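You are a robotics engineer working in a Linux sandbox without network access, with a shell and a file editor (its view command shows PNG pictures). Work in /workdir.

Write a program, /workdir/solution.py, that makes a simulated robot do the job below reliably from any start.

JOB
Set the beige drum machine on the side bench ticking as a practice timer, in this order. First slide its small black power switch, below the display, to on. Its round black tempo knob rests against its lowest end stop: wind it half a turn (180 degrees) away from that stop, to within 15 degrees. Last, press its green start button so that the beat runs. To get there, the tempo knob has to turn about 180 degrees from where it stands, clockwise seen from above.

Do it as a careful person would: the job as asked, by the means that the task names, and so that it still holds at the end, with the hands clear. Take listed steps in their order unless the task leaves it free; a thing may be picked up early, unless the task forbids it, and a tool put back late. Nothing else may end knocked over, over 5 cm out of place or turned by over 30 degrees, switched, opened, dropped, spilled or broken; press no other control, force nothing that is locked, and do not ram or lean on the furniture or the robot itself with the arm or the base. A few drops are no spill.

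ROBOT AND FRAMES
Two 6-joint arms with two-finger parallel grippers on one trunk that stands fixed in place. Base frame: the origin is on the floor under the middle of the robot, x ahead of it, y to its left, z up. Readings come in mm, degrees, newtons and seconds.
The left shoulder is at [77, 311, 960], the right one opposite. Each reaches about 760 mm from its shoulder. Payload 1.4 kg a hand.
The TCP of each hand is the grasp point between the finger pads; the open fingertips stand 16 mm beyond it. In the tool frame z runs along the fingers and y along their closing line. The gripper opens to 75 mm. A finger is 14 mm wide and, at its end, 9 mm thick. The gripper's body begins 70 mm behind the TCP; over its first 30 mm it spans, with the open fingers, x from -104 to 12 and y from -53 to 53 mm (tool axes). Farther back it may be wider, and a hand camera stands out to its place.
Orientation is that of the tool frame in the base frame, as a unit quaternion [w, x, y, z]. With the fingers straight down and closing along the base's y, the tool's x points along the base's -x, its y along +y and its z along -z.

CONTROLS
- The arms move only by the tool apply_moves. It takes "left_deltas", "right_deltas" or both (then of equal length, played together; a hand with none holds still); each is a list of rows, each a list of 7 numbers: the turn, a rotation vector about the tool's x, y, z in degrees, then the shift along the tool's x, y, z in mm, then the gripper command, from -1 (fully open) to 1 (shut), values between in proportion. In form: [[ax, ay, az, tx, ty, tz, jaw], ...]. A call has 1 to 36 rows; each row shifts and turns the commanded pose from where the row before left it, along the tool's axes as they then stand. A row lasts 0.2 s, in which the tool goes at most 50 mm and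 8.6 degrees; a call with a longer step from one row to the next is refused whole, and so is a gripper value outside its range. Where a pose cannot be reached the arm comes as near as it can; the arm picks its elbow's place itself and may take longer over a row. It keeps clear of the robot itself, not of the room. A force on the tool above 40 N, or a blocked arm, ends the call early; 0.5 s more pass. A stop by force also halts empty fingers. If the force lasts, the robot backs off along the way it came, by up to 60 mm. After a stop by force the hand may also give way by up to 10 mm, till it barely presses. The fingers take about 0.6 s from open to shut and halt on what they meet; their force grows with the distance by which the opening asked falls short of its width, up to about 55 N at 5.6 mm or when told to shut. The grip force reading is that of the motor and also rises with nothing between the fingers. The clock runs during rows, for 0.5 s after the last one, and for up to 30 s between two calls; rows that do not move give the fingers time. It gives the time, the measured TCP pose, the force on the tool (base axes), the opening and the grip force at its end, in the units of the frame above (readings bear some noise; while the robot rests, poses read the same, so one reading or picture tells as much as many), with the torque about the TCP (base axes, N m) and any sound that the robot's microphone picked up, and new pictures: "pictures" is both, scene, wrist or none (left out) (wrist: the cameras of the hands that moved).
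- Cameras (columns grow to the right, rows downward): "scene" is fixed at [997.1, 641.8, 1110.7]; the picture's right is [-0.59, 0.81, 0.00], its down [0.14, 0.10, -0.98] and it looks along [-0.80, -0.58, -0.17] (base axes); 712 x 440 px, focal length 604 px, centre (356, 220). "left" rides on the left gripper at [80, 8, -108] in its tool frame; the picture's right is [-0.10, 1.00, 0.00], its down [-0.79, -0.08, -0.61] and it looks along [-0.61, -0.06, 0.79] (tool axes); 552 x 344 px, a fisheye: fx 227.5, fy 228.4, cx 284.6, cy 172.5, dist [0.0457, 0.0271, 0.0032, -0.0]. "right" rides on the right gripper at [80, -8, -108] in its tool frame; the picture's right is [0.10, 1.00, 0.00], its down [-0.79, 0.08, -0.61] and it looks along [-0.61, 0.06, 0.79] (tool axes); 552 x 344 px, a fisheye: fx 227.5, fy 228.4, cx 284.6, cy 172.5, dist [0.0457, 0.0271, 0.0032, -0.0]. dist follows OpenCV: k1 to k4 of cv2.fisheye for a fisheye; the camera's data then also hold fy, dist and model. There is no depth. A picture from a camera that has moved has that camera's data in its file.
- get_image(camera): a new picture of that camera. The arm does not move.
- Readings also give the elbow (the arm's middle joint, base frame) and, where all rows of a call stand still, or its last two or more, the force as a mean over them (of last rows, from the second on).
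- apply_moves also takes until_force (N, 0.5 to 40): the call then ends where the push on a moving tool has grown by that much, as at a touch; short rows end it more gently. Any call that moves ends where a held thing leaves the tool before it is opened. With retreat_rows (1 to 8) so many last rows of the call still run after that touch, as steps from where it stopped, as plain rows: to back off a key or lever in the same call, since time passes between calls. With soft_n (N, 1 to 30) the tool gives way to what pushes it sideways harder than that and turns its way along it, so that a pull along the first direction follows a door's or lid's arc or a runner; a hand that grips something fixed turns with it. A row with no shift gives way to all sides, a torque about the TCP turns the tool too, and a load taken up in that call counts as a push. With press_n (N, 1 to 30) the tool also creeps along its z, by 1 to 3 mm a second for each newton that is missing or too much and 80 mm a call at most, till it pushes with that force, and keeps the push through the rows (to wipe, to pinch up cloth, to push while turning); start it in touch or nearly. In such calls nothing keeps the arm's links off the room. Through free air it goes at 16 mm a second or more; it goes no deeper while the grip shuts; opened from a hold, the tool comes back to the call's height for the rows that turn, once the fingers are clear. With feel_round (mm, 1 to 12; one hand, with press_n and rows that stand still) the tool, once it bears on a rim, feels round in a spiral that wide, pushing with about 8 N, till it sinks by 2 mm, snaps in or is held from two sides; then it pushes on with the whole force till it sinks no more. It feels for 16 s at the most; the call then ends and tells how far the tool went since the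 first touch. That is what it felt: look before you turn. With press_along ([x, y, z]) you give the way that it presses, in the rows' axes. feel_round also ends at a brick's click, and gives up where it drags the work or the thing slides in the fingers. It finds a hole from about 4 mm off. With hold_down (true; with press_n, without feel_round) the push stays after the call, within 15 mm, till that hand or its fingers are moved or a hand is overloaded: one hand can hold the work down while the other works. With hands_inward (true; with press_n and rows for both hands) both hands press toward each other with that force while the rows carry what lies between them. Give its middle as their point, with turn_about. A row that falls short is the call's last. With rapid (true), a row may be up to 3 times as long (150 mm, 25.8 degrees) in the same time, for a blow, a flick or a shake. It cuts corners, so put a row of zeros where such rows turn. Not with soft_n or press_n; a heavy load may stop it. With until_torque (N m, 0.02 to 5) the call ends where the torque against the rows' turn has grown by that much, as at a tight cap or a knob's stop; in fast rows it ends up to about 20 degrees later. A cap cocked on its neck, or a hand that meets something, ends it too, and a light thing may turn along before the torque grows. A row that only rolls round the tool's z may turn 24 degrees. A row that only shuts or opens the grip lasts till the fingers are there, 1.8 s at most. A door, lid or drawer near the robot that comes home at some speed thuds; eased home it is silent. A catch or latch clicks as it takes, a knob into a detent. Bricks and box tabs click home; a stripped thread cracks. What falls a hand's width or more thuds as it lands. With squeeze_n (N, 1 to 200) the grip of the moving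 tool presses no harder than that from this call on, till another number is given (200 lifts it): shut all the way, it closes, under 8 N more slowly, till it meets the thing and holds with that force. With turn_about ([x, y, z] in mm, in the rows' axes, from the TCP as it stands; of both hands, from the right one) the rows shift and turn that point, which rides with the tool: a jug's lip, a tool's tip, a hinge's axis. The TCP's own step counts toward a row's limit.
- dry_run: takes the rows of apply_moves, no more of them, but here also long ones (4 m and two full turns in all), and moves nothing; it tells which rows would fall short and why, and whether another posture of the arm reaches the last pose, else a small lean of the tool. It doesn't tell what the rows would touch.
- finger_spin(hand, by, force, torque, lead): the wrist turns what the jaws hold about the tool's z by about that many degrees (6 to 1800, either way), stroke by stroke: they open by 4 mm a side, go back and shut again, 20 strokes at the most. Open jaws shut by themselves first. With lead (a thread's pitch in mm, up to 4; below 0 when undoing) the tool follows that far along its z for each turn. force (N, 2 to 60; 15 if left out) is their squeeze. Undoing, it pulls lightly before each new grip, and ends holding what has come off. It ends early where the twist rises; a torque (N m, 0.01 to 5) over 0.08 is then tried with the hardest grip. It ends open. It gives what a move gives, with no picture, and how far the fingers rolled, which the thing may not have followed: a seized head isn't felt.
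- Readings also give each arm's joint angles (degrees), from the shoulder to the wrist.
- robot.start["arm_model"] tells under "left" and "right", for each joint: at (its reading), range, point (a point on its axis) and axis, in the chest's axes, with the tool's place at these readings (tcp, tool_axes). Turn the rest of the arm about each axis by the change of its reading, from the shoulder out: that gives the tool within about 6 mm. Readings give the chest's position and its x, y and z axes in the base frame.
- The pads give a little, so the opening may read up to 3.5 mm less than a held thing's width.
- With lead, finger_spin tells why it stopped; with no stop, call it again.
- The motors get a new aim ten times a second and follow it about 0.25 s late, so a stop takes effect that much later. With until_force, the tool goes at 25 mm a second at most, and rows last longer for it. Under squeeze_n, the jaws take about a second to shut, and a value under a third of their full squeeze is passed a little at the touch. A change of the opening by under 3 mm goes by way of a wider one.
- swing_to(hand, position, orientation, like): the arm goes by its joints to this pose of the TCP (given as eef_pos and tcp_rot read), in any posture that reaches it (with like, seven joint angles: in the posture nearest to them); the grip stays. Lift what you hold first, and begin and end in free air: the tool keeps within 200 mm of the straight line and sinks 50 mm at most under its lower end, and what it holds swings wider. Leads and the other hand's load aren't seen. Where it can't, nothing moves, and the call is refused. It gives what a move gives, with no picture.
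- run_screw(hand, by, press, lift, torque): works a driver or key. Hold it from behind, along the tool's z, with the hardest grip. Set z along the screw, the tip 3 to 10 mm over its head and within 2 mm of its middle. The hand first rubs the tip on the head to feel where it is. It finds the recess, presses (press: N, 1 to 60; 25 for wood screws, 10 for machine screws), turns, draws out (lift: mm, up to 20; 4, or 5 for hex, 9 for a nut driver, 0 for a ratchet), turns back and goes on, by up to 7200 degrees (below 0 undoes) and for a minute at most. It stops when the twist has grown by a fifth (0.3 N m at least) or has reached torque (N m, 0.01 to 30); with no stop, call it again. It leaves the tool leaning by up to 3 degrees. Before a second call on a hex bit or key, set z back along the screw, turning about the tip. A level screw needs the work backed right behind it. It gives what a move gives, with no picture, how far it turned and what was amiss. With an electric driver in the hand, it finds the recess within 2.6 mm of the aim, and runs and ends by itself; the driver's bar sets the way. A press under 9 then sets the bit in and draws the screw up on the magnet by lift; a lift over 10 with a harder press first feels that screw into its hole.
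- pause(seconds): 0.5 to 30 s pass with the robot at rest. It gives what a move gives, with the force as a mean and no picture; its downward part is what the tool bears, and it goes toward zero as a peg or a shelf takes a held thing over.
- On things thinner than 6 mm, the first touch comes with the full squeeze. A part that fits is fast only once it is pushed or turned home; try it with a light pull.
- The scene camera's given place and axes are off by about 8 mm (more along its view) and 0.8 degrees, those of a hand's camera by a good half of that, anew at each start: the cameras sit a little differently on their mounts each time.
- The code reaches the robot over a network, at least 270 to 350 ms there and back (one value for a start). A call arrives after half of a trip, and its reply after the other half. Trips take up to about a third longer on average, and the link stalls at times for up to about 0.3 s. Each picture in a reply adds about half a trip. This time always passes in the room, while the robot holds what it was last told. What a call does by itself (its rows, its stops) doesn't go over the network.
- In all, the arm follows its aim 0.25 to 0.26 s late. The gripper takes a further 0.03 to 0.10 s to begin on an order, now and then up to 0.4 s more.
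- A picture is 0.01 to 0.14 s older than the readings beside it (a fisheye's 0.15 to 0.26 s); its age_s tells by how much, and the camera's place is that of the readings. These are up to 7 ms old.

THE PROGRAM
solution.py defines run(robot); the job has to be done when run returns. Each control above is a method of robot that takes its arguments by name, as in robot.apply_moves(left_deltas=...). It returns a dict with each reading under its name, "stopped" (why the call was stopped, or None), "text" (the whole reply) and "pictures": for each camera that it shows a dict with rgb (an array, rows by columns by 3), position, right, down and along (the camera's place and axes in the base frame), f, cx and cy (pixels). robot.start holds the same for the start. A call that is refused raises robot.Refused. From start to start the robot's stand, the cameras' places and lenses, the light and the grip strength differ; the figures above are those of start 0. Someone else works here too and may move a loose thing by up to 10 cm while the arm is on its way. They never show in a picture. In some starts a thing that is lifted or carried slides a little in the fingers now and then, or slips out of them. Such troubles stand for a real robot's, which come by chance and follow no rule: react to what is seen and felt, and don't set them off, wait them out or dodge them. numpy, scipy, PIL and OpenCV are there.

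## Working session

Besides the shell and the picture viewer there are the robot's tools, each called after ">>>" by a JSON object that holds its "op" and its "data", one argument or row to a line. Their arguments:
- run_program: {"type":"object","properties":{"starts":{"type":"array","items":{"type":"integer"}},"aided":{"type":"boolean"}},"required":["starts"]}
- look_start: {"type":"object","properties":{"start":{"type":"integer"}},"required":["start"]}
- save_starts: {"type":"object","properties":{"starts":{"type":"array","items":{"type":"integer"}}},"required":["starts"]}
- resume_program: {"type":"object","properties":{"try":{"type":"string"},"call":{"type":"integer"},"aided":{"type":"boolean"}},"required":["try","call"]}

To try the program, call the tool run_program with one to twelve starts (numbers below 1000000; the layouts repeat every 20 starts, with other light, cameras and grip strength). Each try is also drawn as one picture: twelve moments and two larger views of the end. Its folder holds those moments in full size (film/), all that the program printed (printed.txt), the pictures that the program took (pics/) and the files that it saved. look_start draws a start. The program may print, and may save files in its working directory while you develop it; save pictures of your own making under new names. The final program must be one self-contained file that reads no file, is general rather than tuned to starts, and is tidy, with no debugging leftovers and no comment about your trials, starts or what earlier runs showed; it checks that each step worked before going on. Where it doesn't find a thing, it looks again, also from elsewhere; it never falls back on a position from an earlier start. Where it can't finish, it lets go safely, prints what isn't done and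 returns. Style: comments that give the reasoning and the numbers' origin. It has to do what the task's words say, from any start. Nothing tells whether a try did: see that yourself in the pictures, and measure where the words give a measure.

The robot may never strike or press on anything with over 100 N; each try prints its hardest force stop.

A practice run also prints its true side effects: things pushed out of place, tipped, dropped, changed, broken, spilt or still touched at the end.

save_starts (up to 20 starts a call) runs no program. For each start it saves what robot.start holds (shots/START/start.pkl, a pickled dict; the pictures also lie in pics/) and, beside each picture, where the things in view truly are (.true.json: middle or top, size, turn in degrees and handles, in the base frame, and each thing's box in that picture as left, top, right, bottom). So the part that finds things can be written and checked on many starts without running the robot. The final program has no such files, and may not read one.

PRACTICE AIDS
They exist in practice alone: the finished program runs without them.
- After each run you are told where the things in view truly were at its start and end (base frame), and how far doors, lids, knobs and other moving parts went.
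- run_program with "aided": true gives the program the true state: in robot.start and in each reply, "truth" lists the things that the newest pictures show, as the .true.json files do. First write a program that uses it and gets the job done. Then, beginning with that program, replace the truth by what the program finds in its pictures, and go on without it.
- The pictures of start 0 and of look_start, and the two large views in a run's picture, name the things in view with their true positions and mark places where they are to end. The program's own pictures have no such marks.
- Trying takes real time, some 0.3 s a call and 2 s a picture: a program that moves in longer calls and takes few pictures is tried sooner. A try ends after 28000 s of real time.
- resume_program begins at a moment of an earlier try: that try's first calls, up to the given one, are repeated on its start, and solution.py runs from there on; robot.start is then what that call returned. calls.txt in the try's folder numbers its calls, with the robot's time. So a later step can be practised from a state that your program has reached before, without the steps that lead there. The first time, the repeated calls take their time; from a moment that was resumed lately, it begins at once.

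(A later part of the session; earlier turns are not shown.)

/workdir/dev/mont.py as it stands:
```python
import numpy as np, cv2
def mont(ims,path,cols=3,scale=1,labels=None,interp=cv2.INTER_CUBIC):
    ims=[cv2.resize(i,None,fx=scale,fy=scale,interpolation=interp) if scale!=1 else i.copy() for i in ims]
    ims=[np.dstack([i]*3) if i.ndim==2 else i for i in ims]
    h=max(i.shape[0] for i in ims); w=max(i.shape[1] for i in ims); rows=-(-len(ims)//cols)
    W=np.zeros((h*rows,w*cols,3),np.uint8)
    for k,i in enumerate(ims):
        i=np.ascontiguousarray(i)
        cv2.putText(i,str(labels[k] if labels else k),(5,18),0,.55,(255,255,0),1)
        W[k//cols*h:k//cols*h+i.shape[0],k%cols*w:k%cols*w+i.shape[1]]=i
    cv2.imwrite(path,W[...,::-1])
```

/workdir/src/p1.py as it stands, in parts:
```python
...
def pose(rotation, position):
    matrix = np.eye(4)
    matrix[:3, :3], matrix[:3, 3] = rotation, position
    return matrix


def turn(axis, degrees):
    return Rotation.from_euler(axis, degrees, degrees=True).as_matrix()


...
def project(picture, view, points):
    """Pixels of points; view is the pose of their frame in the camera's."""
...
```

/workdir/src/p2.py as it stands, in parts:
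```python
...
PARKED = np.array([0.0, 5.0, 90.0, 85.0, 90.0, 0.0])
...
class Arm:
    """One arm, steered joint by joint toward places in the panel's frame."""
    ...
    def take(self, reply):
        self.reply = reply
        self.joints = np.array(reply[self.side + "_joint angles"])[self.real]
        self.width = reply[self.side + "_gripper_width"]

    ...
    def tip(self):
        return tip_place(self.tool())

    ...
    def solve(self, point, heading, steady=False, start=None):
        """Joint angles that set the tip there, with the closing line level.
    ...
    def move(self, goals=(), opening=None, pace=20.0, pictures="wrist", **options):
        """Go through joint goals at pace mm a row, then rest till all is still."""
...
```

```bash
cd /workdir; cat runs/005_start2/printed.txt | tr -s ' ' | sed 's/\[ /[/g'
```

```text
2 l t11 tip [-87.1 -54.7 124. ] hd 90.2 lean 12.2 roll 2.2 w 74.5 lag [0.1 0.7 -0.6 -0.2 0.4 0.4] F [-2.2 1.4 -0.1] sw=0.0 kn=0.0 bt=-0.0 M=[460, 0, 770] -90
3 l t14 tip [-61.3 4.6 54.8] hd 89.8 lean 10.5 roll 0.0 w 74.5 lag [-0.3 0.7 -0.4 0.1 -0.5 -0.5] F [-6.2 2.1 0.2] sw=0.0 kn=0.0 bt=-0.0 M=[460, 0, 770] -90
4 l t17 tip [-65. 2.6 21.3] hd 89.7 lean 9.6 roll -0.1 w 46.0 lag [-0.3 0.6 -0.1 -0. -0.2 -0.3] F [-0.4 0.5 0.7] sw=0.0 kn=0.0 bt=-0.0 M=[460, 0, 770] -90
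slide -0.25
5 l t20 tip [-65.7 6.4 11.5] hd 90.1 lean 9.6 roll -0.1 w 46.0 lag [-0.2 0.9 0. -0.3 -0.3 0.2] F [-2.3 0.8 0.9] sw=0.0 kn=0.0 bt=-0.0 M=[460, 0, 770] -90
6 l t23 tip [-64.8 6.8 0.4] hd 90.1 lean 9.3 roll -0.3 w 46.0 lag [-0.2 1.2 -0.3 0.2 -0.4 -0.2] F [2.8 -2.4 2.5] sw=0.0 kn=0.0 bt=-0.0 M=[460, 0, 770] -90
7 l t25 tip [-64.8 6.8 0.4] hd 90.1 lean 9.2 roll -0.3 w 45.7 lag [-0.2 1.2 -0.1 0.5 0.3 -0.3] F [-1.9 0.4 3.5] sw=0.0 kn=0.0 bt=-0.0 M=[460, 0, 770] -90
8 l t27 tip [-64.9 6.8 0.3] hd 90.1 lean 9.1 roll -0.2 w 45.9 lag [-0.2 1.3 0. 0.8 0.2 -0.4] F [0.1 -0.3 3.7] sw=0.0 kn=0.0 bt=-0.0 M=[460, 0, 770] -90
9 l t29 tip [-64.9 6.7 0.3] hd 90.1 lean 9.0 roll -0.1 w 45.7 lag [-0.2 1.2 0.5 0.6 0.2 -0.5] F [-0.7 -0.1 2.5] sw=0.0 kn=0.0 bt=-0.0 M=[460, 0, 770] -90
10 l t31 tip [-64.9 6.6 0.3] hd 89.8 lean 8.8 roll -0.1 w 45.7 lag [-0.2 1.3 0.7 0.7 -0.2 -0.4] F [-1.6 0.5 2.5] sw=0.0 kn=0.0 bt=-0.0 M=[460, 0, 770] -90
11 l t33 tip [-66.4 5.9 0.3] hd 89.8 lean 8.5 roll 0.0 w 33.9 lag [-0.1 1.3 0.7 0.5 -0.2 -0.3] F [2.7 -2. 4. ] sw=-0.0 kn=0.0 bt=-0.0 M=[460, 0, 770] -90
12 l t36 tip [-67.2 5.6 0.2] hd 89.8 lean 8.4 roll 0.0 w 27.6 lag [-0.1 1.3 0.7 0.3 -0.1 -0.3] F [-0.4 -0.4 4.3] sw=1.2 kn=0.0 bt=-0.0 M=[460, 0, 770] -90
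13 l t38 tip [-67.4 5.4 0.1] hd 89.9 lean 8.3 roll 0.0 w 18.5 lag [-0. 1.3 0.6 0.3 -0.1 -0.3] F [0. -0.8 3.5] sw=5.9 kn=0.0 bt=-0.0 M=[460, 0, 770] -90
14 l t40 tip [-67.5 5.4 0.1] hd 89.9 lean 8.3 roll 0.0 w 12.6 lag [-0.1 1.3 0.6 0.3 -0.1 -0.3] F [0.9 -1.1 4. ] sw=8.9 kn=0.0 bt=-0.0 M=[460, 0, 770] -90
 TEXT 15 heard: click
15 l t42 tip [-67.4 5.3 0.2] hd 89.9 lean 8.2 roll -0.0 w 7.7 lag [-0.1 1.3 0.7 0.2 -0.1 -0.3] F [-1.4 0.3 3.4] sw=10.5 kn=0.0 bt=-0.0 M=[460, 0, 770] -90
16 l t44 tip [-71. 4.8 0.3] hd 89.9 lean 8.1 roll 0.5 w 39.5 lag [-0. 1.3 0.7 -0.2 -0.4 -0.2] F [-1.3 0.2 2.6] sw=11.0 kn=0.0 bt=-0.0 M=[460, -1, 770] -90
slide 11.25
19 r t58 tip [62.6 0.4 121.6] hd 118.5 lean 8.8 roll -4.2 w 75.1 lag [-0. 1.1 -1.2 0.1 0.2 -0.1] F [-3.5 -2.8 -0.6] sw=11.0 kn=0.0 bt=-0.0 M=[460, -1, 770] -90
20 r t60 tip [34.8 35.2 56.7] hd 119.0 lean 10.8 roll -0.2 w 75.1 lag [-0.2 1.6 -1.6 0.7 -0.3 -0.1] F [-5.1 -3. 0.5] sw=11.0 kn=0.0 bt=-0.0 M=[460, -1, 770] -90
21 r t64 tip [42. 30.3 9. ] hd 119.2 lean 8.0 roll 0.1 w 39.9 lag [-0.3 -0.1 0.3 -0.4 -0.1 -0.3] F [-0.5 0.8 -0.5] sw=11.0 kn=0.0 bt=-0.0 M=[460, -1, 770] -90
22 r t66 tip [44.7 32.6 19.4] hd 119.0 lean 8.5 roll -0.0 w 39.9 lag [-0.2 -1.6 1.2 -0.8 0.1 -0.2] F [-2. -0.3 -1.9] sw=11.0 kn=0.0 bt=-0.0 M=[460, -1, 770] -90
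23 r t69 tip [43.2 36.4 25.8] hd 119.0 lean 9.7 roll -0.1 w 39.9 lag [0. -1.4 0.9 -0.5 0. 0.3] F [0.1 0.4 -1.3] sw=11.0 kn=0.0 bt=-0.0 M=[460, -1, 770] -90
24 r t71 tip [44.2 32.4 29.2] hd 119.0 lean 9.2 roll 0.2 w 39.9 lag [0.2 -1.1 0.4 -0.3 -0. 0.3] F [-1.1 -0.2 -1.2] sw=11.0 kn=0.0 bt=-0.0 M=[460, -1, 770] -90
25 r t74 tip [39.7 32.3 26.8] hd 89.5 lean 9.3 roll -0.4 w 39.9 lag [-0.2 0.2 0.8 -0.4 0.4 0.3] F [-2.8 -0.7 1.4] sw=11.0 kn=0.0 bt=-0.0 M=[460, -1, 770] -90
26 r t77 tip [46.1 35.9 28.2] hd 148.6 lean 9.4 roll -0.0 w 39.9 lag [0.1 -0.7 1. -0.6 -0.5 -0.3] F [-4.3 -2.7 -1.8] sw=11.0 kn=0.0 bt=-0.0 M=[460, -1, 770] -90
offsets [-0. 2.2 3.8 3.5 1.6 1.4]
27 r t80 tip [42.8 33.9 19.3] hd 149.1 lean 9.2 roll 0.4 w 39.9 lag [0.2 0.7 0.3 -0.2 -0.3 -0.3] F [-1.2 -1. 0.8] sw=11.0 kn=0.0 bt=-0.0 M=[460, -1, 770] -90
wound 1
28 r t83 tip [41.1 34.7 14. ] hd 149.2 lean 9.1 roll 0.1 w 39.9 lag [0.1 0. 0.4 -0.2 0. 0.2] F [1.2 0. 0.4] sw=11.0 kn=0.0 bt=-0.0 M=[460, -1, 770] -90
29 r t86 tip [41.3 34.1 0.7] hd 148.9 lean 7.9 roll 0.1 w 39.9 lag [0. -0.1 1.2 -0.7 0.1 -0. ] F [-7.2 -4.1 -0.4] sw=11.0 kn=0.0 bt=-0.0 M=[460, -1, 770] -90
30 r t88 tip [40.7 35.5 2.9] hd 149.2 lean 8.3 roll -0.1 w 39.9 lag [-0.1 -0.6 1.5 -0.8 -0.2 -0.2] F [2.5 1. 0.6] sw=11.0 kn=0.0 bt=-0.0 M=[460, -1, 770] -90
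32 r t93 tip [42. 36. 3.5] hd 149.3 lean 8.3 roll -0.2 w 17.2 lag [-0.1 -0.2 0.8 -0.5 -0.3 -0.1] F [-6. -2.1 -1. ] sw=11.0 kn=0.1 bt=-0.0 M=[459, 0, 770] -90
33 r t98 tip [42.1 36.2 3.3] hd 89.4 lean 8.5 roll -0.3 w 17.2 lag [-0. -0.1 0.5 0.6 0.3 0.3] F [6.7 3.9 0.3] sw=11.0 kn=60.1 bt=-0.0 M=[459, 0, 770] -90
34 r t100 tip [43.5 33.7 3.4] hd 89.4 lean 7.9 roll -0.6 w 36.1 lag [-0. -0.1 0.4 -0.1 0.3 0.2] F [-3.6 -1.3 -0.7] sw=11.0 kn=60.1 bt=-0.0 M=[459, 0, 770] -90
wound 63
35 r t105 tip [45.1 33.8 2.1] hd 148.8 lean 7.9 roll 0.6 w 36.1 lag [0.1 -0.1 0.3 -0. -0.2 -0.2] F [3.5 1.6 0.8] sw=11.0 kn=60.1 bt=-0.0 M=[459, 0, 770] -90
36 r t107 tip [43.1 33.8 0.7] hd 148.9 lean 7.9 roll 0.2 w 36.1 lag [0.1 -0.1 -0.1 -0.3 0.1 -0. ] F [0.1 -0.4 -0.2] sw=11.0 kn=60.1 bt=-0.0 M=[459, 0, 770] -90
37 r t109 tip [39.6 39.4 9.3] hd 149.0 lean 9.2 roll -0.5 w 36.1 lag [-0.1 -0.6 1.6 -1.2 -0.4 -0.2] F [-2.1 -1.5 0.6] sw=11.0 kn=60.1 bt=-0.0 M=[459, 0, 770] -90
38 r t112 tip [44.5 31.5 0.5] hd 149.3 lean 7.0 roll 0.0 w 36.1 lag [0. 0.6 0.6 0.4 -0.1 -0. ] F [1.6 1.8 2.9] sw=11.0 kn=60.1 bt=-0.0 M=[459, 0, 770] -90
39 r t116 tip [40.6 34.9 0.6] hd 149.1 lean 8.2 roll 0.2 w 36.1 lag [-0.1 -0.9 1. -0.4 -0.2 0.1] F [4.8 2.7 0.1] sw=11.0 kn=60.1 bt=-0.0 M=[459, 0, 770] -90
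40 r t118 tip [45.1 31.7 1.3] hd 149.0 lean 7.1 roll 0.5 w 36.1 lag [-0.2 -1.1 0.8 -0.6 0.2 -0.1] F [-0.1 0.7 -0.7] sw=11.0 kn=60.1 bt=-0.0 M=[459, 0, 770] -90
41 r t120 tip [42.9 35.3 2.2] hd 149.1 lean 8.1 roll -0.0 w 36.1 lag [-0. -1.1 0.7 -0.6 -0.4 -0.1] F [0.7 0. -1.1] sw=11.0 kn=60.1 bt=-0.0 M=[459, 0, 770] -90
43 r t125 tip [42.2 35.9 4. ] hd 149.2 lean 8.5 roll -0.1 w 17.3 lag [-0. -0.6 0.2 -0.2 -0.2 -0. ] F [5.9 3.4 -0.4] sw=11.0 kn=60.1 bt=-0.0 M=[459, 0, 770] -90
44 r t130 tip [42.1 36. 4.1] hd 89.6 lean 8.5 roll -0.6 w 17.3 lag [-0.1 -0.8 0.5 -0.1 0.1 0.4] F [-5.7 -4. -0.9] sw=11.0 kn=119.7 bt=-0.0 M=[458, 0, 770] -90
45 r t132 tip [41.9 36.1 3.7] hd 89.5 lean 8.6 roll -0.6 w 36.2 lag [-0.1 -0.8 0.5 -0. 0.1 0.2] F [5.5 2.9 0.1] sw=11.0 kn=119.7 bt=-0.0 M=[458, 0, 770] -90
wound 120
46 r t137 tip [44.1 33.6 5.3] hd 148.9 lean 8.0 roll 0.6 w 36.2 lag [0.1 -0.6 0.4 -0.2 -0.1 -0.2] F [-1.6 -1.4 -1.9] sw=11.0 kn=119.7 bt=-0.0 M=[458, 0, 770] -90
47 r t140 tip [42.2 34.2 0.6] hd 148.9 lean 8.1 roll 0.2 w 36.3 lag [0.2 0.7 -0.6 0.4 0.3 0. ] F [-0.2 0.2 1.3] sw=11.0 kn=119.7 bt=-0.0 M=[458, 0, 770] -90
48 r t143 tip [40.1 39.1 3.6] hd 149.2 lean 9.0 roll -0.5 w 36.2 lag [-0. -0.9 0.4 -0.4 0.1 -0.1] F [2.2 1.6 -0.6] sw=11.0 kn=119.7 bt=-0.0 M=[458, 0, 770] -90
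49 r t145 tip [42.8 34.3 3.1] hd 148.9 lean 8.0 roll 0.1 w 36.2 lag [-0.1 -0.7 -0.1 0.4 0.1 0.1] F [6. 3.2 -1.2] sw=11.0 kn=119.7 bt=-0.0 M=[458, 0, 770] -90
50 r t147 tip [41.5 36.6 5.1] hd 149.1 lean 8.5 roll -0.2 w 36.2 lag [-0.1 -0.6 0.3 -0.6 -0.3 -0.1] F [-2.3 -1.6 -2. ] sw=11.0 kn=119.7 bt=-0.0 M=[458, 0, 770] -90
52 r t152 tip [41. 36.6 5.3] hd 149.3 lean 8.7 roll -0.1 w 17.4 lag [-0.1 -0.6 0.3 -0.5 -0.1 -0. ] F [6.6 3.8 0.3] sw=11.0 kn=119.8 bt=-0.0 M=[458, 0, 770] -90
53 r t158 tip [42.1 37.4 5.1] hd 89.9 lean 8.8 roll -0.6 w 17.4 lag [-0.1 -0.4 -0.2 0.3 0.2 0.6] F [-5.1 -3.3 -0.6] sw=11.0 kn=179.3 bt=-0.0 M=[458, 0, 770] -91
54 r t160 tip [41.9 37.5 4.9] hd 89.8 lean 8.8 roll -0.6 w 36.2 lag [-0.1 -0.4 -0.2 0.4 0.2 0.5] F [5.6 3.2 0. ] sw=11.0 kn=179.3 bt=-0.0 M=[458, 0, 770] -91
wound 174
55 r t163 tip [41.9 37.6 5.8] hd 121.9 lean 9.0 roll 0.2 w 36.2 lag [0.1 -0.2 -0.4 0.2 -0.2 -0.1] F [0.1 0.7 -0.6] sw=11.0 kn=179.3 bt=-0.0 M=[458, 0, 770] -91
56 r t166 tip [41.1 35.4 7. ] hd 122.3 lean 8.5 roll -0.1 w 36.2 lag [0. 0.5 0.5 -0.5 0. -0.1] F [-5.8 -3.8 0.9] sw=11.0 kn=179.3 bt=-0.0 M=[458, 0, 770] -91
57 r t168 tip [40.9 34.9 2.2] hd 122.1 lean 8.4 roll 0.1 w 36.2 lag [0. 0.8 -0.3 0.2 -0. 0.2] F [-0.3 0.3 2.3] sw=11.0 kn=179.3 bt=-0.0 M=[458, 0, 770] -91
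59 r t173 tip [42.9 34.7 0.5] hd 121.9 lean 7.8 roll -0.1 w 17.2 lag [0. 0.2 0.5 -0.5 -0.2 0.1] F [-6.1 -3.1 -0.4] sw=11.0 kn=179.2 bt=-0.0 M=[457, 0, 770] -91
60 r t176 tip [42.7 34.7 0.4] hd 116.2 lean 7.8 roll -0.3 w 17.1 lag [-0.2 0.1 0.7 -0.6 -0. 0.4] F [4.3 3.4 2.7] sw=11.0 kn=184.6 bt=-0.0 M=[457, 0, 770] -91
61 r t178 tip [42.3 35.2 0.2] hd 116.2 lean 8.1 roll -0.3 w 36.4 lag [-0.2 0.3 0.3 -0.2 -0.1 0.4] F [6.3 3.7 1.6] sw=11.0 kn=184.6 bt=-0.0 M=[457, 0, 770] -91
wound 178
63 r t183 tip [82.4 41.9 58. ] hd 116.6 lean 10.0 roll -0.8 w 36.4 lag [-0.1 -0.7 -0. -0.4 0. -0.5] F [6.5 3. -0.3] sw=11.0 kn=184.6 bt=-0.0 M=[457, 0, 770] -91
64 r t186 tip [82.3 33.6 22.5] hd 117.2 lean 9.6 roll 0.2 w 8.4 lag [0.2 -0.7 -0.2 0. -0. -0.1] F [-2.7 -1.1 -1. ] sw=11.0 kn=184.6 bt=-0.0 M=[457, 0, 770] -91
65 r t189 tip [79.4 35.8 24.1] hd 117.6 lean 10.3 roll 0.1 w 0.0 lag [0.1 -0.7 0.1 -0.6 0.3 0.4] F [-1.6 -1.3 -1. ] sw=11.0 kn=184.6 bt=-0.0 M=[457, 0, 770] -91
66 r t192 tip [78.4 36.8 11.6] hd 117.0 lean 9.9 roll 0.2 w 0.0 lag [0.1 0.6 0.3 -0.3 0.4 0.3] F [-3.8 -1. 1. ] sw=11.0 kn=184.6 bt=-0.0 M=[457, 0, 770] -91
67 r t195 tip [80.6 34.4 2.3] hd 117.6 lean 8.8 roll -0.2 w 0.0 lag [0.1 0.6 0.1 -0.4 0.3 0.1] F [-6.1 -3.3 1.8] sw=11.0 kn=184.6 bt=0.8 M=[457, 0, 770] -91
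68 r t197 tip [80.4 34.5 2.4] hd 117.4 lean 8.8 roll -0.1 w 0.0 lag [-0. 0.6 0.1 -0.7 -0.1 0.4] F [-2.9 -2.4 1.6] sw=11.0 kn=184.6 bt=0.7 M=[457, 0, 770] -91
69 r t199 tip [80.4 34.7 2.6] hd 117.2 lean 8.8 roll 0.1 w 0.0 lag [-0.1 0.6 0.3 -1.3 -0.2 0.5] F [-6.2 -2.7 0.8] sw=11.0 kn=184.6 bt=0.6 M=[457, 0, 770] -91
 TEXT 70 heard: click
70 r t201 tip [80.4 34.8 1.7] hd 117.2 lean 8.8 roll 0.1 w 0.0 lag [-0.1 1.1 0.4 -1.7 0.3 0.5] F [-5.4 -2.6 2.5] sw=11.0 kn=184.6 bt=1.5 M=[457, 0, 770] -91
71 r t204 tip [80.3 34.9 1.5] hd 117.0 lean 8.8 roll 0.1 w 0.0 lag [0.1 1.7 0.4 -1.8 0.3 0.3] F [-3.2 -2.4 3.6] sw=11.0 kn=184.6 bt=1.5 M=[457, 0, 770] -91
72 r t206 tip [80.4 34.9 1.5] hd 117.2 lean 8.8 roll 0.1 w 0.0 lag [0.1 2.3 0.4 -1.8 0.5 -0.1] F [-5.1 -1.9 6. ] sw=11.0 kn=184.6 bt=1.5 M=[457, 0, 770] -91
74 r t211 tip [81.9 31.9 38. ] hd 117.3 lean 9.5 roll -0.1 w 0.0 lag [-0.1 -1.2 0.5 -0.3 0.4 -0.2] F [0.9 1.9 -2.2] sw=11.0 kn=184.6 bt=-0.0 M=[457, 0, 770] -91
75 r t213 tip [82. 32. 38.2] hd 117.3 lean 9.5 roll -0.1 w 0.0 lag [-0.1 -1.2 0.5 -0.3 0.4 -0.2] F [0.6 1.5 -0.9] sw=11.0 kn=184.6 bt=-0.0 M=[457, 0, 770] -91
76 r t215 tip [82. 32.1 38.4] hd 117.3 lean 9.5 roll -0.1 w 0.0 lag [-0.1 -1.2 0.5 -0.3 0.4 -0.2] F [2.2 1.1 -1. ] sw=11.0 kn=184.6 bt=-0.0 M=[457, 0, 770] -91
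77 r t217 tip [82. 32.2 38.5] hd 117.3 lean 9.6 roll -0.1 w 0.0 lag [-0.1 -1.2 0.5 -0.3 0.4 -0.2] F [1.9 0.9 -1.7] sw=11.0 kn=184.6 bt=-0.0 M=[457, 0, 770] -91
```

View /workdir/runs/005_start2/film.png

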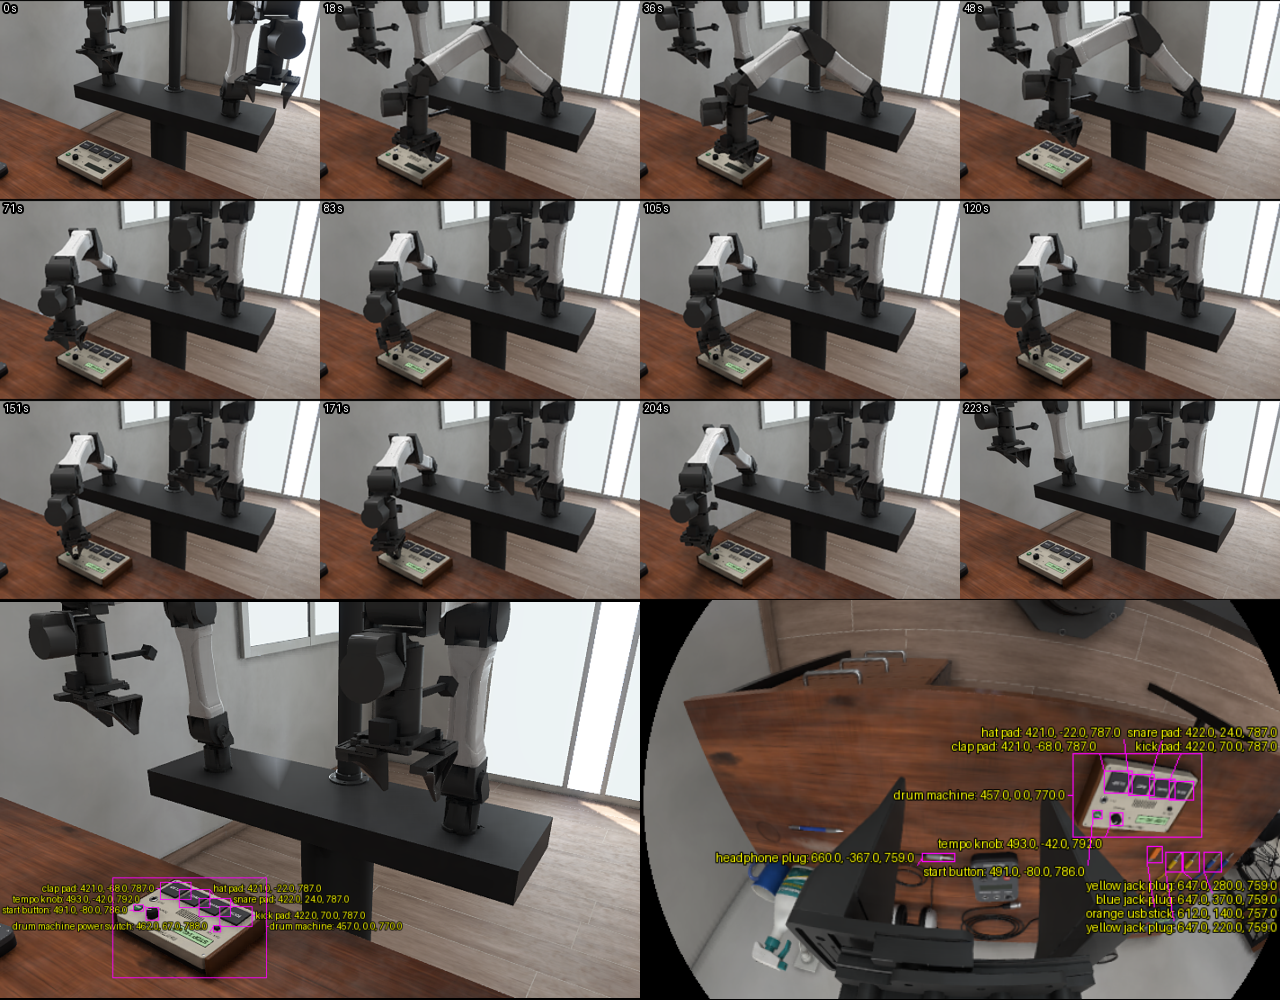

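```bash
cd /workdir; cat > dev/v.py <<'E'
import sys,pickle
sys.path.insert(0,'src'); sys.path.insert(0,'dev')
from p1 import *
from mont import mont
def load(run): return pickle.load(open(f'runs/{run}/log.pkl','rb'))
def pic(e): return e['reply']['pictures'][e['side']]
def rect(e,box=(-105,105,-15,68),z=0,s=3):
    X,Y=np.meshgrid(np.arange(box[0],box[1],1/s),np.arange(box[3],box[2],-1/s))
    uv=project(pic(e),e['view'],np.dstack([X,Y,0*X+z])).astype(np.float32)
    return cv2.remap(pic(e)['rgb'],uv[...,0],uv[...,1],cv2.INTER_CUBIC)
if __name__=='__main__':
    L=load(sys.argv[1]); I=[int(a) for a in sys.argv[2:]]
    mont([rect(L[i]) for i in I],'pics/m1.png',3,1,I)
    mont([pic(L[i])['rgb'] for i in I],'pics/m2.png',3,1,I)
E
python dev/v.py 005_start2 4 14 15 16 20 28 34 45 54 63 65 69 70 72 74 75 76 77
```

```text
(no output)
```

View /workdir/pics/m1.png

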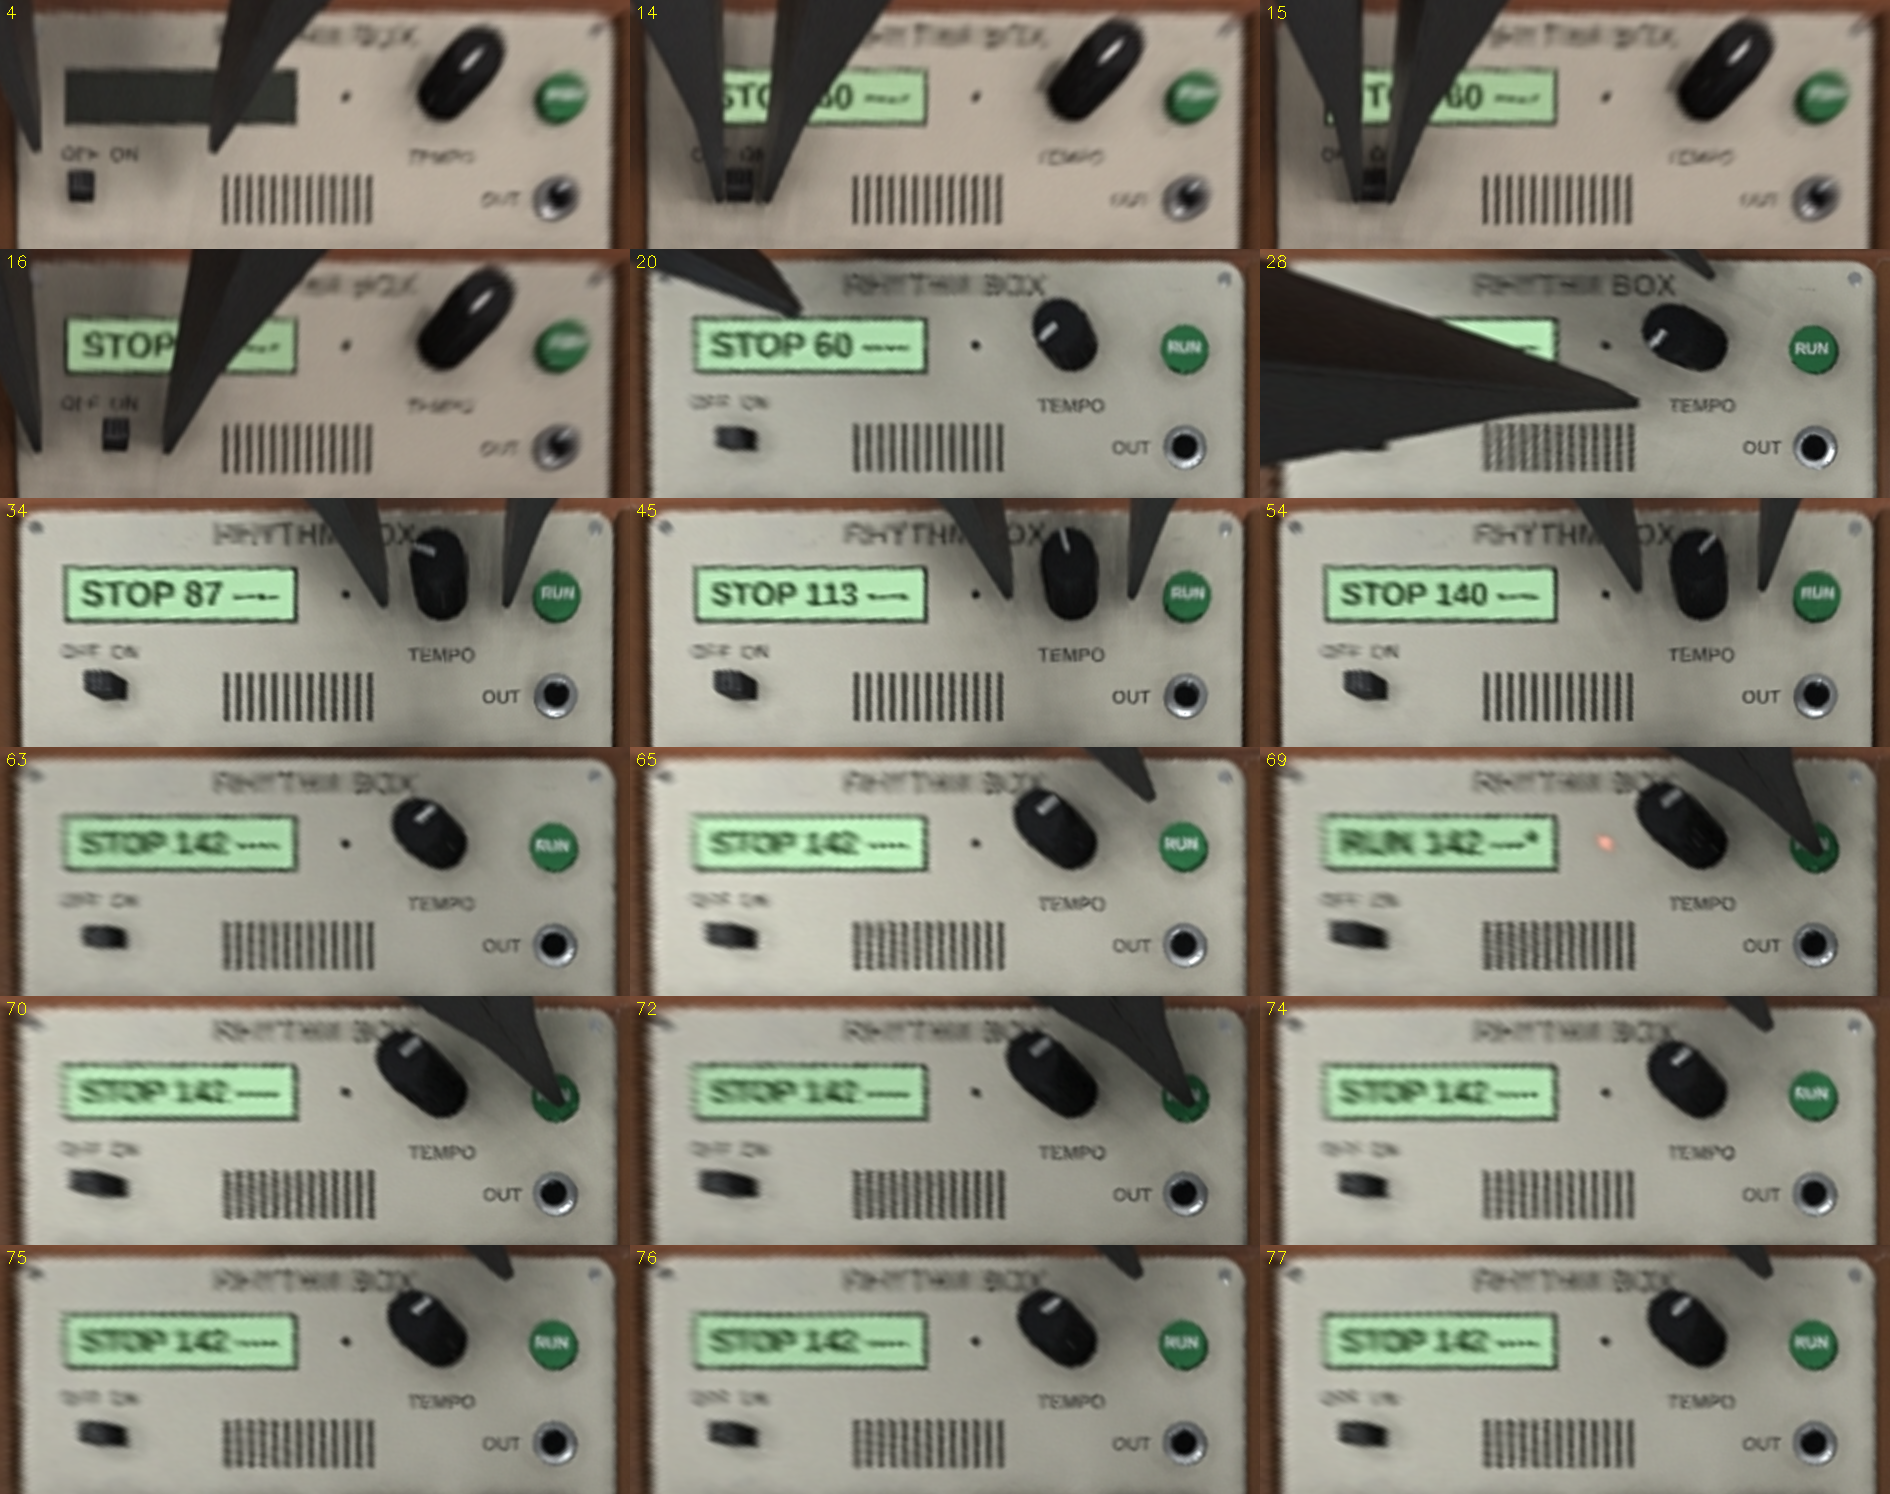

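```bash
cd /workdir; cat > dev/j.py <<'E'
import sys; sys.path.insert(0,'dev')
from v import *
np.set_printoptions(precision=2,suppress=True,linewidth=200,sign=' ',floatmode='fixed')
L=load(sys.argv[1]); p=None
for i in range(int(sys.argv[2]),int(sys.argv[3])):
    e=L[i]
    if 'aim' not in e: continue
    if p is not None: print(i,'daim',e['aim']-p['aim'],'dq',e['joints']-p['joints'],'lag',e['aim']-e['joints'],len(e['args'][e['side']+'_deltas']))
    p=e
E
python dev/j.py 005_start2 19 73;  python dev/v.py 005_start2 66 67 68 69 70 71
```

```text
20 daim [-1.16 10.98 -5.55 -8.14 -4.89 -1.03] dq [-1.00 10.50 -5.10 -8.80 -4.30 -1.00] lag [-0.17  1.56 -1.64  0.72 -0.34 -0.14] 7
21 daim [-0.58  0.00  9.41 -7.49 -0.28 -0.72] dq [-0.50  1.70  7.50 -6.40 -0.50 -0.60] lag [-0.25 -0.14  0.27 -0.37 -0.13 -0.26] 8
22 daim [-0.35 -2.30  0.00  0.83  0.44 -0.15] dq [-0.40 -0.80 -0.90  1.30  0.20 -0.20] lag [-0.21 -1.64  1.17 -0.84  0.11 -0.20] 8
23 daim [ 0.41 -0.68  0.00 -0.46  0.00  0.56] dq [ 0.20 -0.90  0.30 -0.80  0.10  0.10] lag [ 0.01 -1.42  0.87 -0.50  0.01  0.25] 5
24 daim [ 0.26 -0.27  0.00  1.03 -0.31  0.07] dq [ 0.10 -0.60  0.50  0.80 -0.30  0.00] lag [ 0.17 -1.09  0.37 -0.27 -0.00  0.32] 4
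25 daim [-0.84  1.77  0.00  0.89  5.38 29.01] dq [-0.50  0.50 -0.40  1.00  5.00 29.00] lag [-0.17  0.18  0.77 -0.37  0.38  0.34] 8
26 daim [  1.27  -0.93   0.00  -0.19 -10.18 -58.47] dq [  1.00  -0.10  -0.20   0.00  -9.30 -57.80] lag [ 0.10 -0.65  0.97 -0.57 -0.51 -0.34] 12
27 daim [ 0.51  2.06  0.00 -0.75 -0.05  0.00] dq [ 0.40  0.70  0.70 -1.10 -0.30  0.00] lag [ 0.21  0.71  0.27 -0.21 -0.25 -0.34] 8
28 daim [ 0.05  0.00  0.00 -0.55  0.70  0.63] dq [ 0.20  0.70 -0.10 -0.60  0.40  0.10] lag [ 0.06  0.01  0.37 -0.16  0.04  0.19] 7
29 daim [ 0.15  1.89  0.00 -0.88  0.67  0.18] dq [ 0.20  2.00 -0.80 -0.30  0.60  0.40] lag [ 0.01 -0.10  1.17 -0.75  0.11 -0.03] 8
30 daim [-0.33 -0.73  0.00  0.00 -0.43 -0.51] dq [-0.20 -0.20 -0.30  0.10 -0.10 -0.30] lag [-0.12 -0.63  1.47 -0.85 -0.22 -0.24] 5
32 daim [ 0.00  0.00  0.00  0.00  0.00  0.00] dq [ 0.00 -0.40  0.70 -0.30  0.10 -0.10] lag [-0.12 -0.23  0.77 -0.55 -0.32 -0.14] 3
33 daim [-2.02  0.00  0.00  1.02  8.76 57.88] dq [-2.10 -0.10  0.30 -0.10  8.10 57.40] lag [-0.04 -0.13  0.47  0.57  0.34  0.35] 19
34 daim [ 0.00  0.00  0.00  0.00  0.00  0.00] dq [ 0.00  0.00  0.10  0.70  0.00  0.10] lag [-0.04 -0.13  0.37 -0.13  0.34  0.25] 3
35 daim [  2.06   0.00   0.00  -0.18  -9.19 -57.74] dq [  1.90   0.00   0.10  -0.30  -8.60 -57.30] lag [ 0.12 -0.13  0.27 -0.01 -0.25 -0.19] 16
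36 daim [ 0.34  0.00  0.00 -1.02  0.74  0.48] dq [ 0.40  0.00  0.40 -0.70  0.40  0.30] lag [ 0.05 -0.13 -0.13 -0.33  0.09 -0.01] 5
37 daim [-0.24 -0.71  0.00 -0.33 -0.45 -0.41] dq [-0.10 -0.20 -1.70  0.50  0.00 -0.20] lag [-0.09 -0.64  1.57 -1.16 -0.36 -0.22] 5
38 daim [ 0.32  1.98  0.00  2.13  0.79  0.00] dq [ 0.20  0.70  1.00  0.60  0.50 -0.20] lag [ 0.03  0.63  0.57  0.37 -0.07 -0.02] 9
39 daim [-0.43 -1.53  0.00 -1.62 -0.79  0.41] dq [-0.30  0.00 -0.40 -0.80 -0.70  0.30] lag [-0.10 -0.89  0.97 -0.44 -0.16  0.09] 8
40 daim [-0.15 -0.28  0.00  0.97  0.63 -0.43] dq [-0.10 -0.10  0.20  1.10  0.30 -0.20] lag [-0.15 -1.07  0.77 -0.58  0.16 -0.14] 5
41 daim [ 0.33 -0.24  0.00 -0.98 -0.53  0.00] dq [ 0.20 -0.20  0.10 -1.00  0.00  0.00] lag [-0.02 -1.11  0.67 -0.56 -0.37 -0.14] 5
43 daim [ 0.00  0.00  0.00  0.00  0.00  0.00] dq [ 0.00 -0.50  0.50 -0.40 -0.20 -0.10] lag [-0.02 -0.61  0.17 -0.16 -0.17 -0.04] 3
44 daim [-2.02  0.00  0.00  0.65  8.89 57.85] dq [-1.90  0.20 -0.30  0.60  8.60 57.40] lag [-0.14 -0.81  0.47 -0.11  0.12  0.42] 19
45 daim [ 0.00  0.00  0.00  0.00  0.00  0.00] dq [ 0.00  0.00  0.00 -0.10  0.00  0.20] lag [-0.14 -0.81  0.47 -0.01  0.12  0.22] 3
46 daim [  2.04   0.00   0.00   0.29  -9.19 -57.70] dq [  1.80  -0.20   0.10   0.50  -9.00 -57.30] lag [ 0.10 -0.61  0.37 -0.22 -0.07 -0.19] 16
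47 daim [ 0.33  1.42  0.00 -0.88  0.76  0.53] dq [ 0.20  0.10  1.00 -1.50  0.40  0.30] lag [ 0.23  0.71 -0.63  0.40  0.29  0.04] 7
48 daim [-0.44 -1.56  0.00 -0.88  0.00 -0.44] dq [-0.20  0.10 -1.00 -0.10  0.20 -0.30] lag [-0.01 -0.94  0.37 -0.38  0.09 -0.10] 8
49 daim [ 0.00  0.00  0.00  1.58  0.00  0.47] dq [ 0.10 -0.20  0.50  0.80  0.00  0.30] lag [-0.11 -0.74 -0.13  0.41  0.09  0.07] 5
50 daim [ 0.00  0.00  0.00 -1.08 -0.41 -0.48] dq [ 0.00 -0.10 -0.40 -0.10  0.00 -0.30] lag [-0.11 -0.64  0.27 -0.58 -0.32 -0.10] 5
52 daim [ 0.00  0.00  0.00  0.00  0.00  0.00] dq [ 0.00  0.00  0.00 -0.10 -0.20 -0.10] lag [-0.11 -0.64  0.27 -0.48 -0.12 -0.00] 3
53 daim [-1.85  0.00  0.00  1.00  9.03 57.87] dq [-1.90 -0.20  0.50  0.20  8.70 57.30] lag [-0.06 -0.44 -0.23  0.33  0.21  0.56] 19
54 daim [ 0.00  0.00  0.00  0.00  0.00  0.00] dq [ 0.00  0.00  0.00 -0.10  0.00  0.10] lag [-0.06 -0.44 -0.23  0.43  0.21  0.46] 3
55 daim [  1.08   0.00   0.00  -1.74  -5.67 -31.66] dq [  0.90  -0.20   0.20  -1.50  -5.30 -31.10] lag [ 0.12 -0.24 -0.43  0.19 -0.16 -0.10] 11
56 daim [ 0.22  1.14  0.00  0.38  0.59  0.00] dq [ 0.30  0.40 -0.90  1.10  0.40  0.00] lag [ 0.04  0.50  0.47 -0.53  0.03 -0.10] 6
57 daim [-0.31  0.55  0.00 -0.18 -0.34  0.46] dq [-0.30  0.20  0.80 -0.90 -0.30  0.20] lag [ 0.02  0.85 -0.33  0.19 -0.01  0.16] 5
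59 daim [ 0.00  0.00  0.00  0.00  0.00  0.00] dq [ 0.00  0.60 -0.80  0.70  0.20  0.10] lag [ 0.02  0.25  0.47 -0.51 -0.21  0.06] 3
60 daim [-0.44  0.00  0.00  0.00  1.17  5.89] dq [-0.20  0.10 -0.20  0.10  1.00  5.50] lag [-0.22  0.15  0.67 -0.61 -0.05  0.44] 7
61 daim [ 0.00  0.00  0.00  0.00  0.00  0.00] dq [ 0.00 -0.20  0.40 -0.40  0.10  0.00] lag [-0.22  0.35  0.27 -0.21 -0.15  0.44] 3
63 daim [ -3.98 -10.81   5.21   2.39   0.05  -5.60] dq [-4.10 -9.80  5.50  2.60 -0.10 -4.70] lag [-0.09 -0.67 -0.02 -0.42  0.00 -0.46] 5
64 daim [ 0.62 -1.21 10.09 -8.48 -1.14  0.00] dq [ 0.30 -1.20 10.30 -8.90 -1.10 -0.40] lag [ 0.23 -0.68 -0.23  0.00 -0.04 -0.06] 7
65 daim [ 0.21  0.00  0.00 -1.03  0.51  0.58] dq [ 0.30  0.00 -0.30 -0.40  0.20  0.10] lag [ 0.14 -0.68  0.07 -0.62  0.27  0.42] 5
66 daim [ 0.00  3.01  0.00 -0.74  0.16  0.37] dq [ 0.00  1.70 -0.20 -1.10  0.00  0.50] lag [ 0.14  0.63  0.27 -0.27  0.43  0.29] 10
67 daim [ 0.00  0.94  0.00 -0.19  0.16 -0.74] dq [ 0.00  1.00  0.20 -0.10  0.30 -0.60] lag [ 0.14  0.57  0.07 -0.36  0.29  0.15] 6
68 daim [-0.38  0.00  0.00 -0.36 -0.64  0.45] dq [-0.20  0.00  0.00  0.00 -0.20  0.20] lag [-0.04  0.57  0.07 -0.72 -0.14  0.40] 4
69 daim [-0.19  0.26  0.00 -0.45 -0.18  0.19] dq [-0.10  0.20 -0.20  0.10 -0.10  0.10] lag [-0.13  0.63  0.27 -1.27 -0.23  0.49] 4
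70 daim [ 0.00  0.55  0.00 -0.50  0.57  0.09] dq [ 0.00  0.10 -0.10 -0.10  0.00  0.10] lag [-0.13  1.08  0.37 -1.67  0.34  0.49] 5
71 daim [ 0.32  0.69  0.00 -0.15  0.08  0.06] dq [ 0.10  0.10  0.00  0.00  0.10  0.20] lag [ 0.09  1.67  0.37 -1.82  0.32  0.35] 6
72 daim [ 0.09  0.66  0.00  0.03  0.05 -0.69] dq [ 0.10  0.00  0.00  0.00 -0.10 -0.20] lag [ 0.08  2.33  0.37 -1.79  0.47 -0.14] 5
```

View /workdir/pics/m1.png

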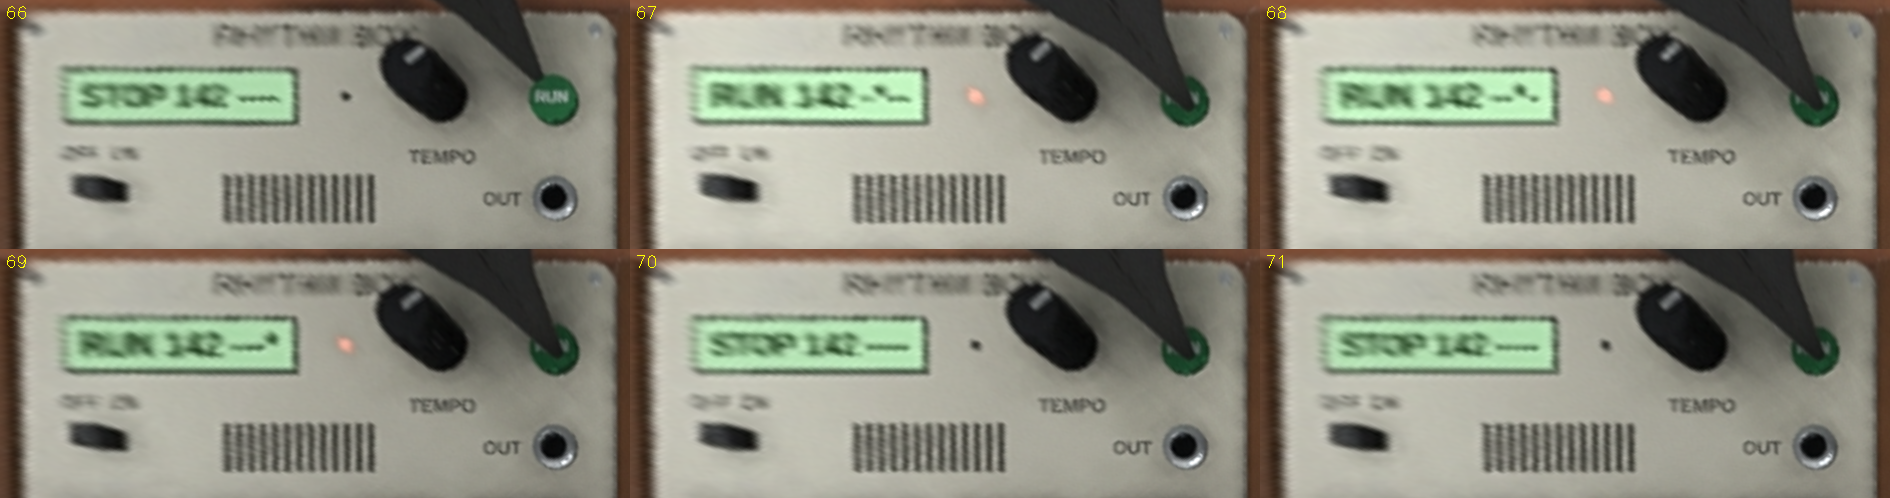

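```bash
cd /workdir; head -40 runs/005_start2/calls.txt | cut -c1-150; cat src/p1.py src/p2.py > solution.py; cat >> solution.py <<'E'

np.set_printoptions(precision=1, suppress=True, linewidth=220, sign=' ',floatmode='fixed')
def run(robot):
    a=Arm(robot,'right')
    Arm(robot,'left').move([PARKED],pictures='none')
    a.panel=pose(turn('z',-90),[460,0,785])
    P=np.array([42,36,45.])
    a.move([a.solve(P+[0,0,40],149)],pictures='none')
    a.move([a.solve(P,149)],pictures='none')
    def watch(n):
        for i in range(n):
            print('   t%.1f'%a.reply['time_s'],a.aim-a.joints,a.tip(),np.array(a.reply['right_wrist_force']))
            a.take(robot.apply_moves(right_deltas=[[0]*6+[-1]],pictures='none'))
    watch(5)
    for d in ([0,0,-4],[3,0,0],[0,0,3],[-3,2,0],[0,0,-3]):
        g=a.tip()+d; print('goal',g)
        a.move([a.solve(g,149,True)],pace=4,pictures='none'); watch(6)
E
```

```text
1 4.2 s apply_moves
2 10.9 s apply_moves
3 14.1 s apply_moves
4 17.2 s apply_moves
5 20.0 s apply_moves
6 22.7 s apply_moves
7 24.7 s apply_moves
8 26.7 s apply_moves
9 28.6 s apply_moves
10 30.7 s apply_moves
11 33.1 s apply_moves
12 35.8 s apply_moves
13 37.9 s apply_moves
14 39.9 s apply_moves
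15 42.4 s apply_moves
16 44.5 s apply_moves
17 48.2 s apply_moves
18 52.1 s apply_moves
19 57.5 s apply_moves
20 60.5 s apply_moves
21 63.5 s apply_moves
22 66.5 s apply_moves
23 68.7 s apply_moves
24 70.8 s apply_moves
25 73.8 s apply_moves
26 77.4 s apply_moves
27 80.4 s apply_moves
28 83.0 s apply_moves
29 85.8 s apply_moves
30 88.0 s apply_moves
31 91.7 s apply_moves
32 93.3 s apply_moves
33 98.5 s apply_moves
34 100.5 s apply_moves
35 105.0 s apply_moves
36 107.2 s apply_moves
37 109.4 s apply_moves
38 112.5 s apply_moves
39 115.5 s apply_moves
40 117.8 s apply_moves
```

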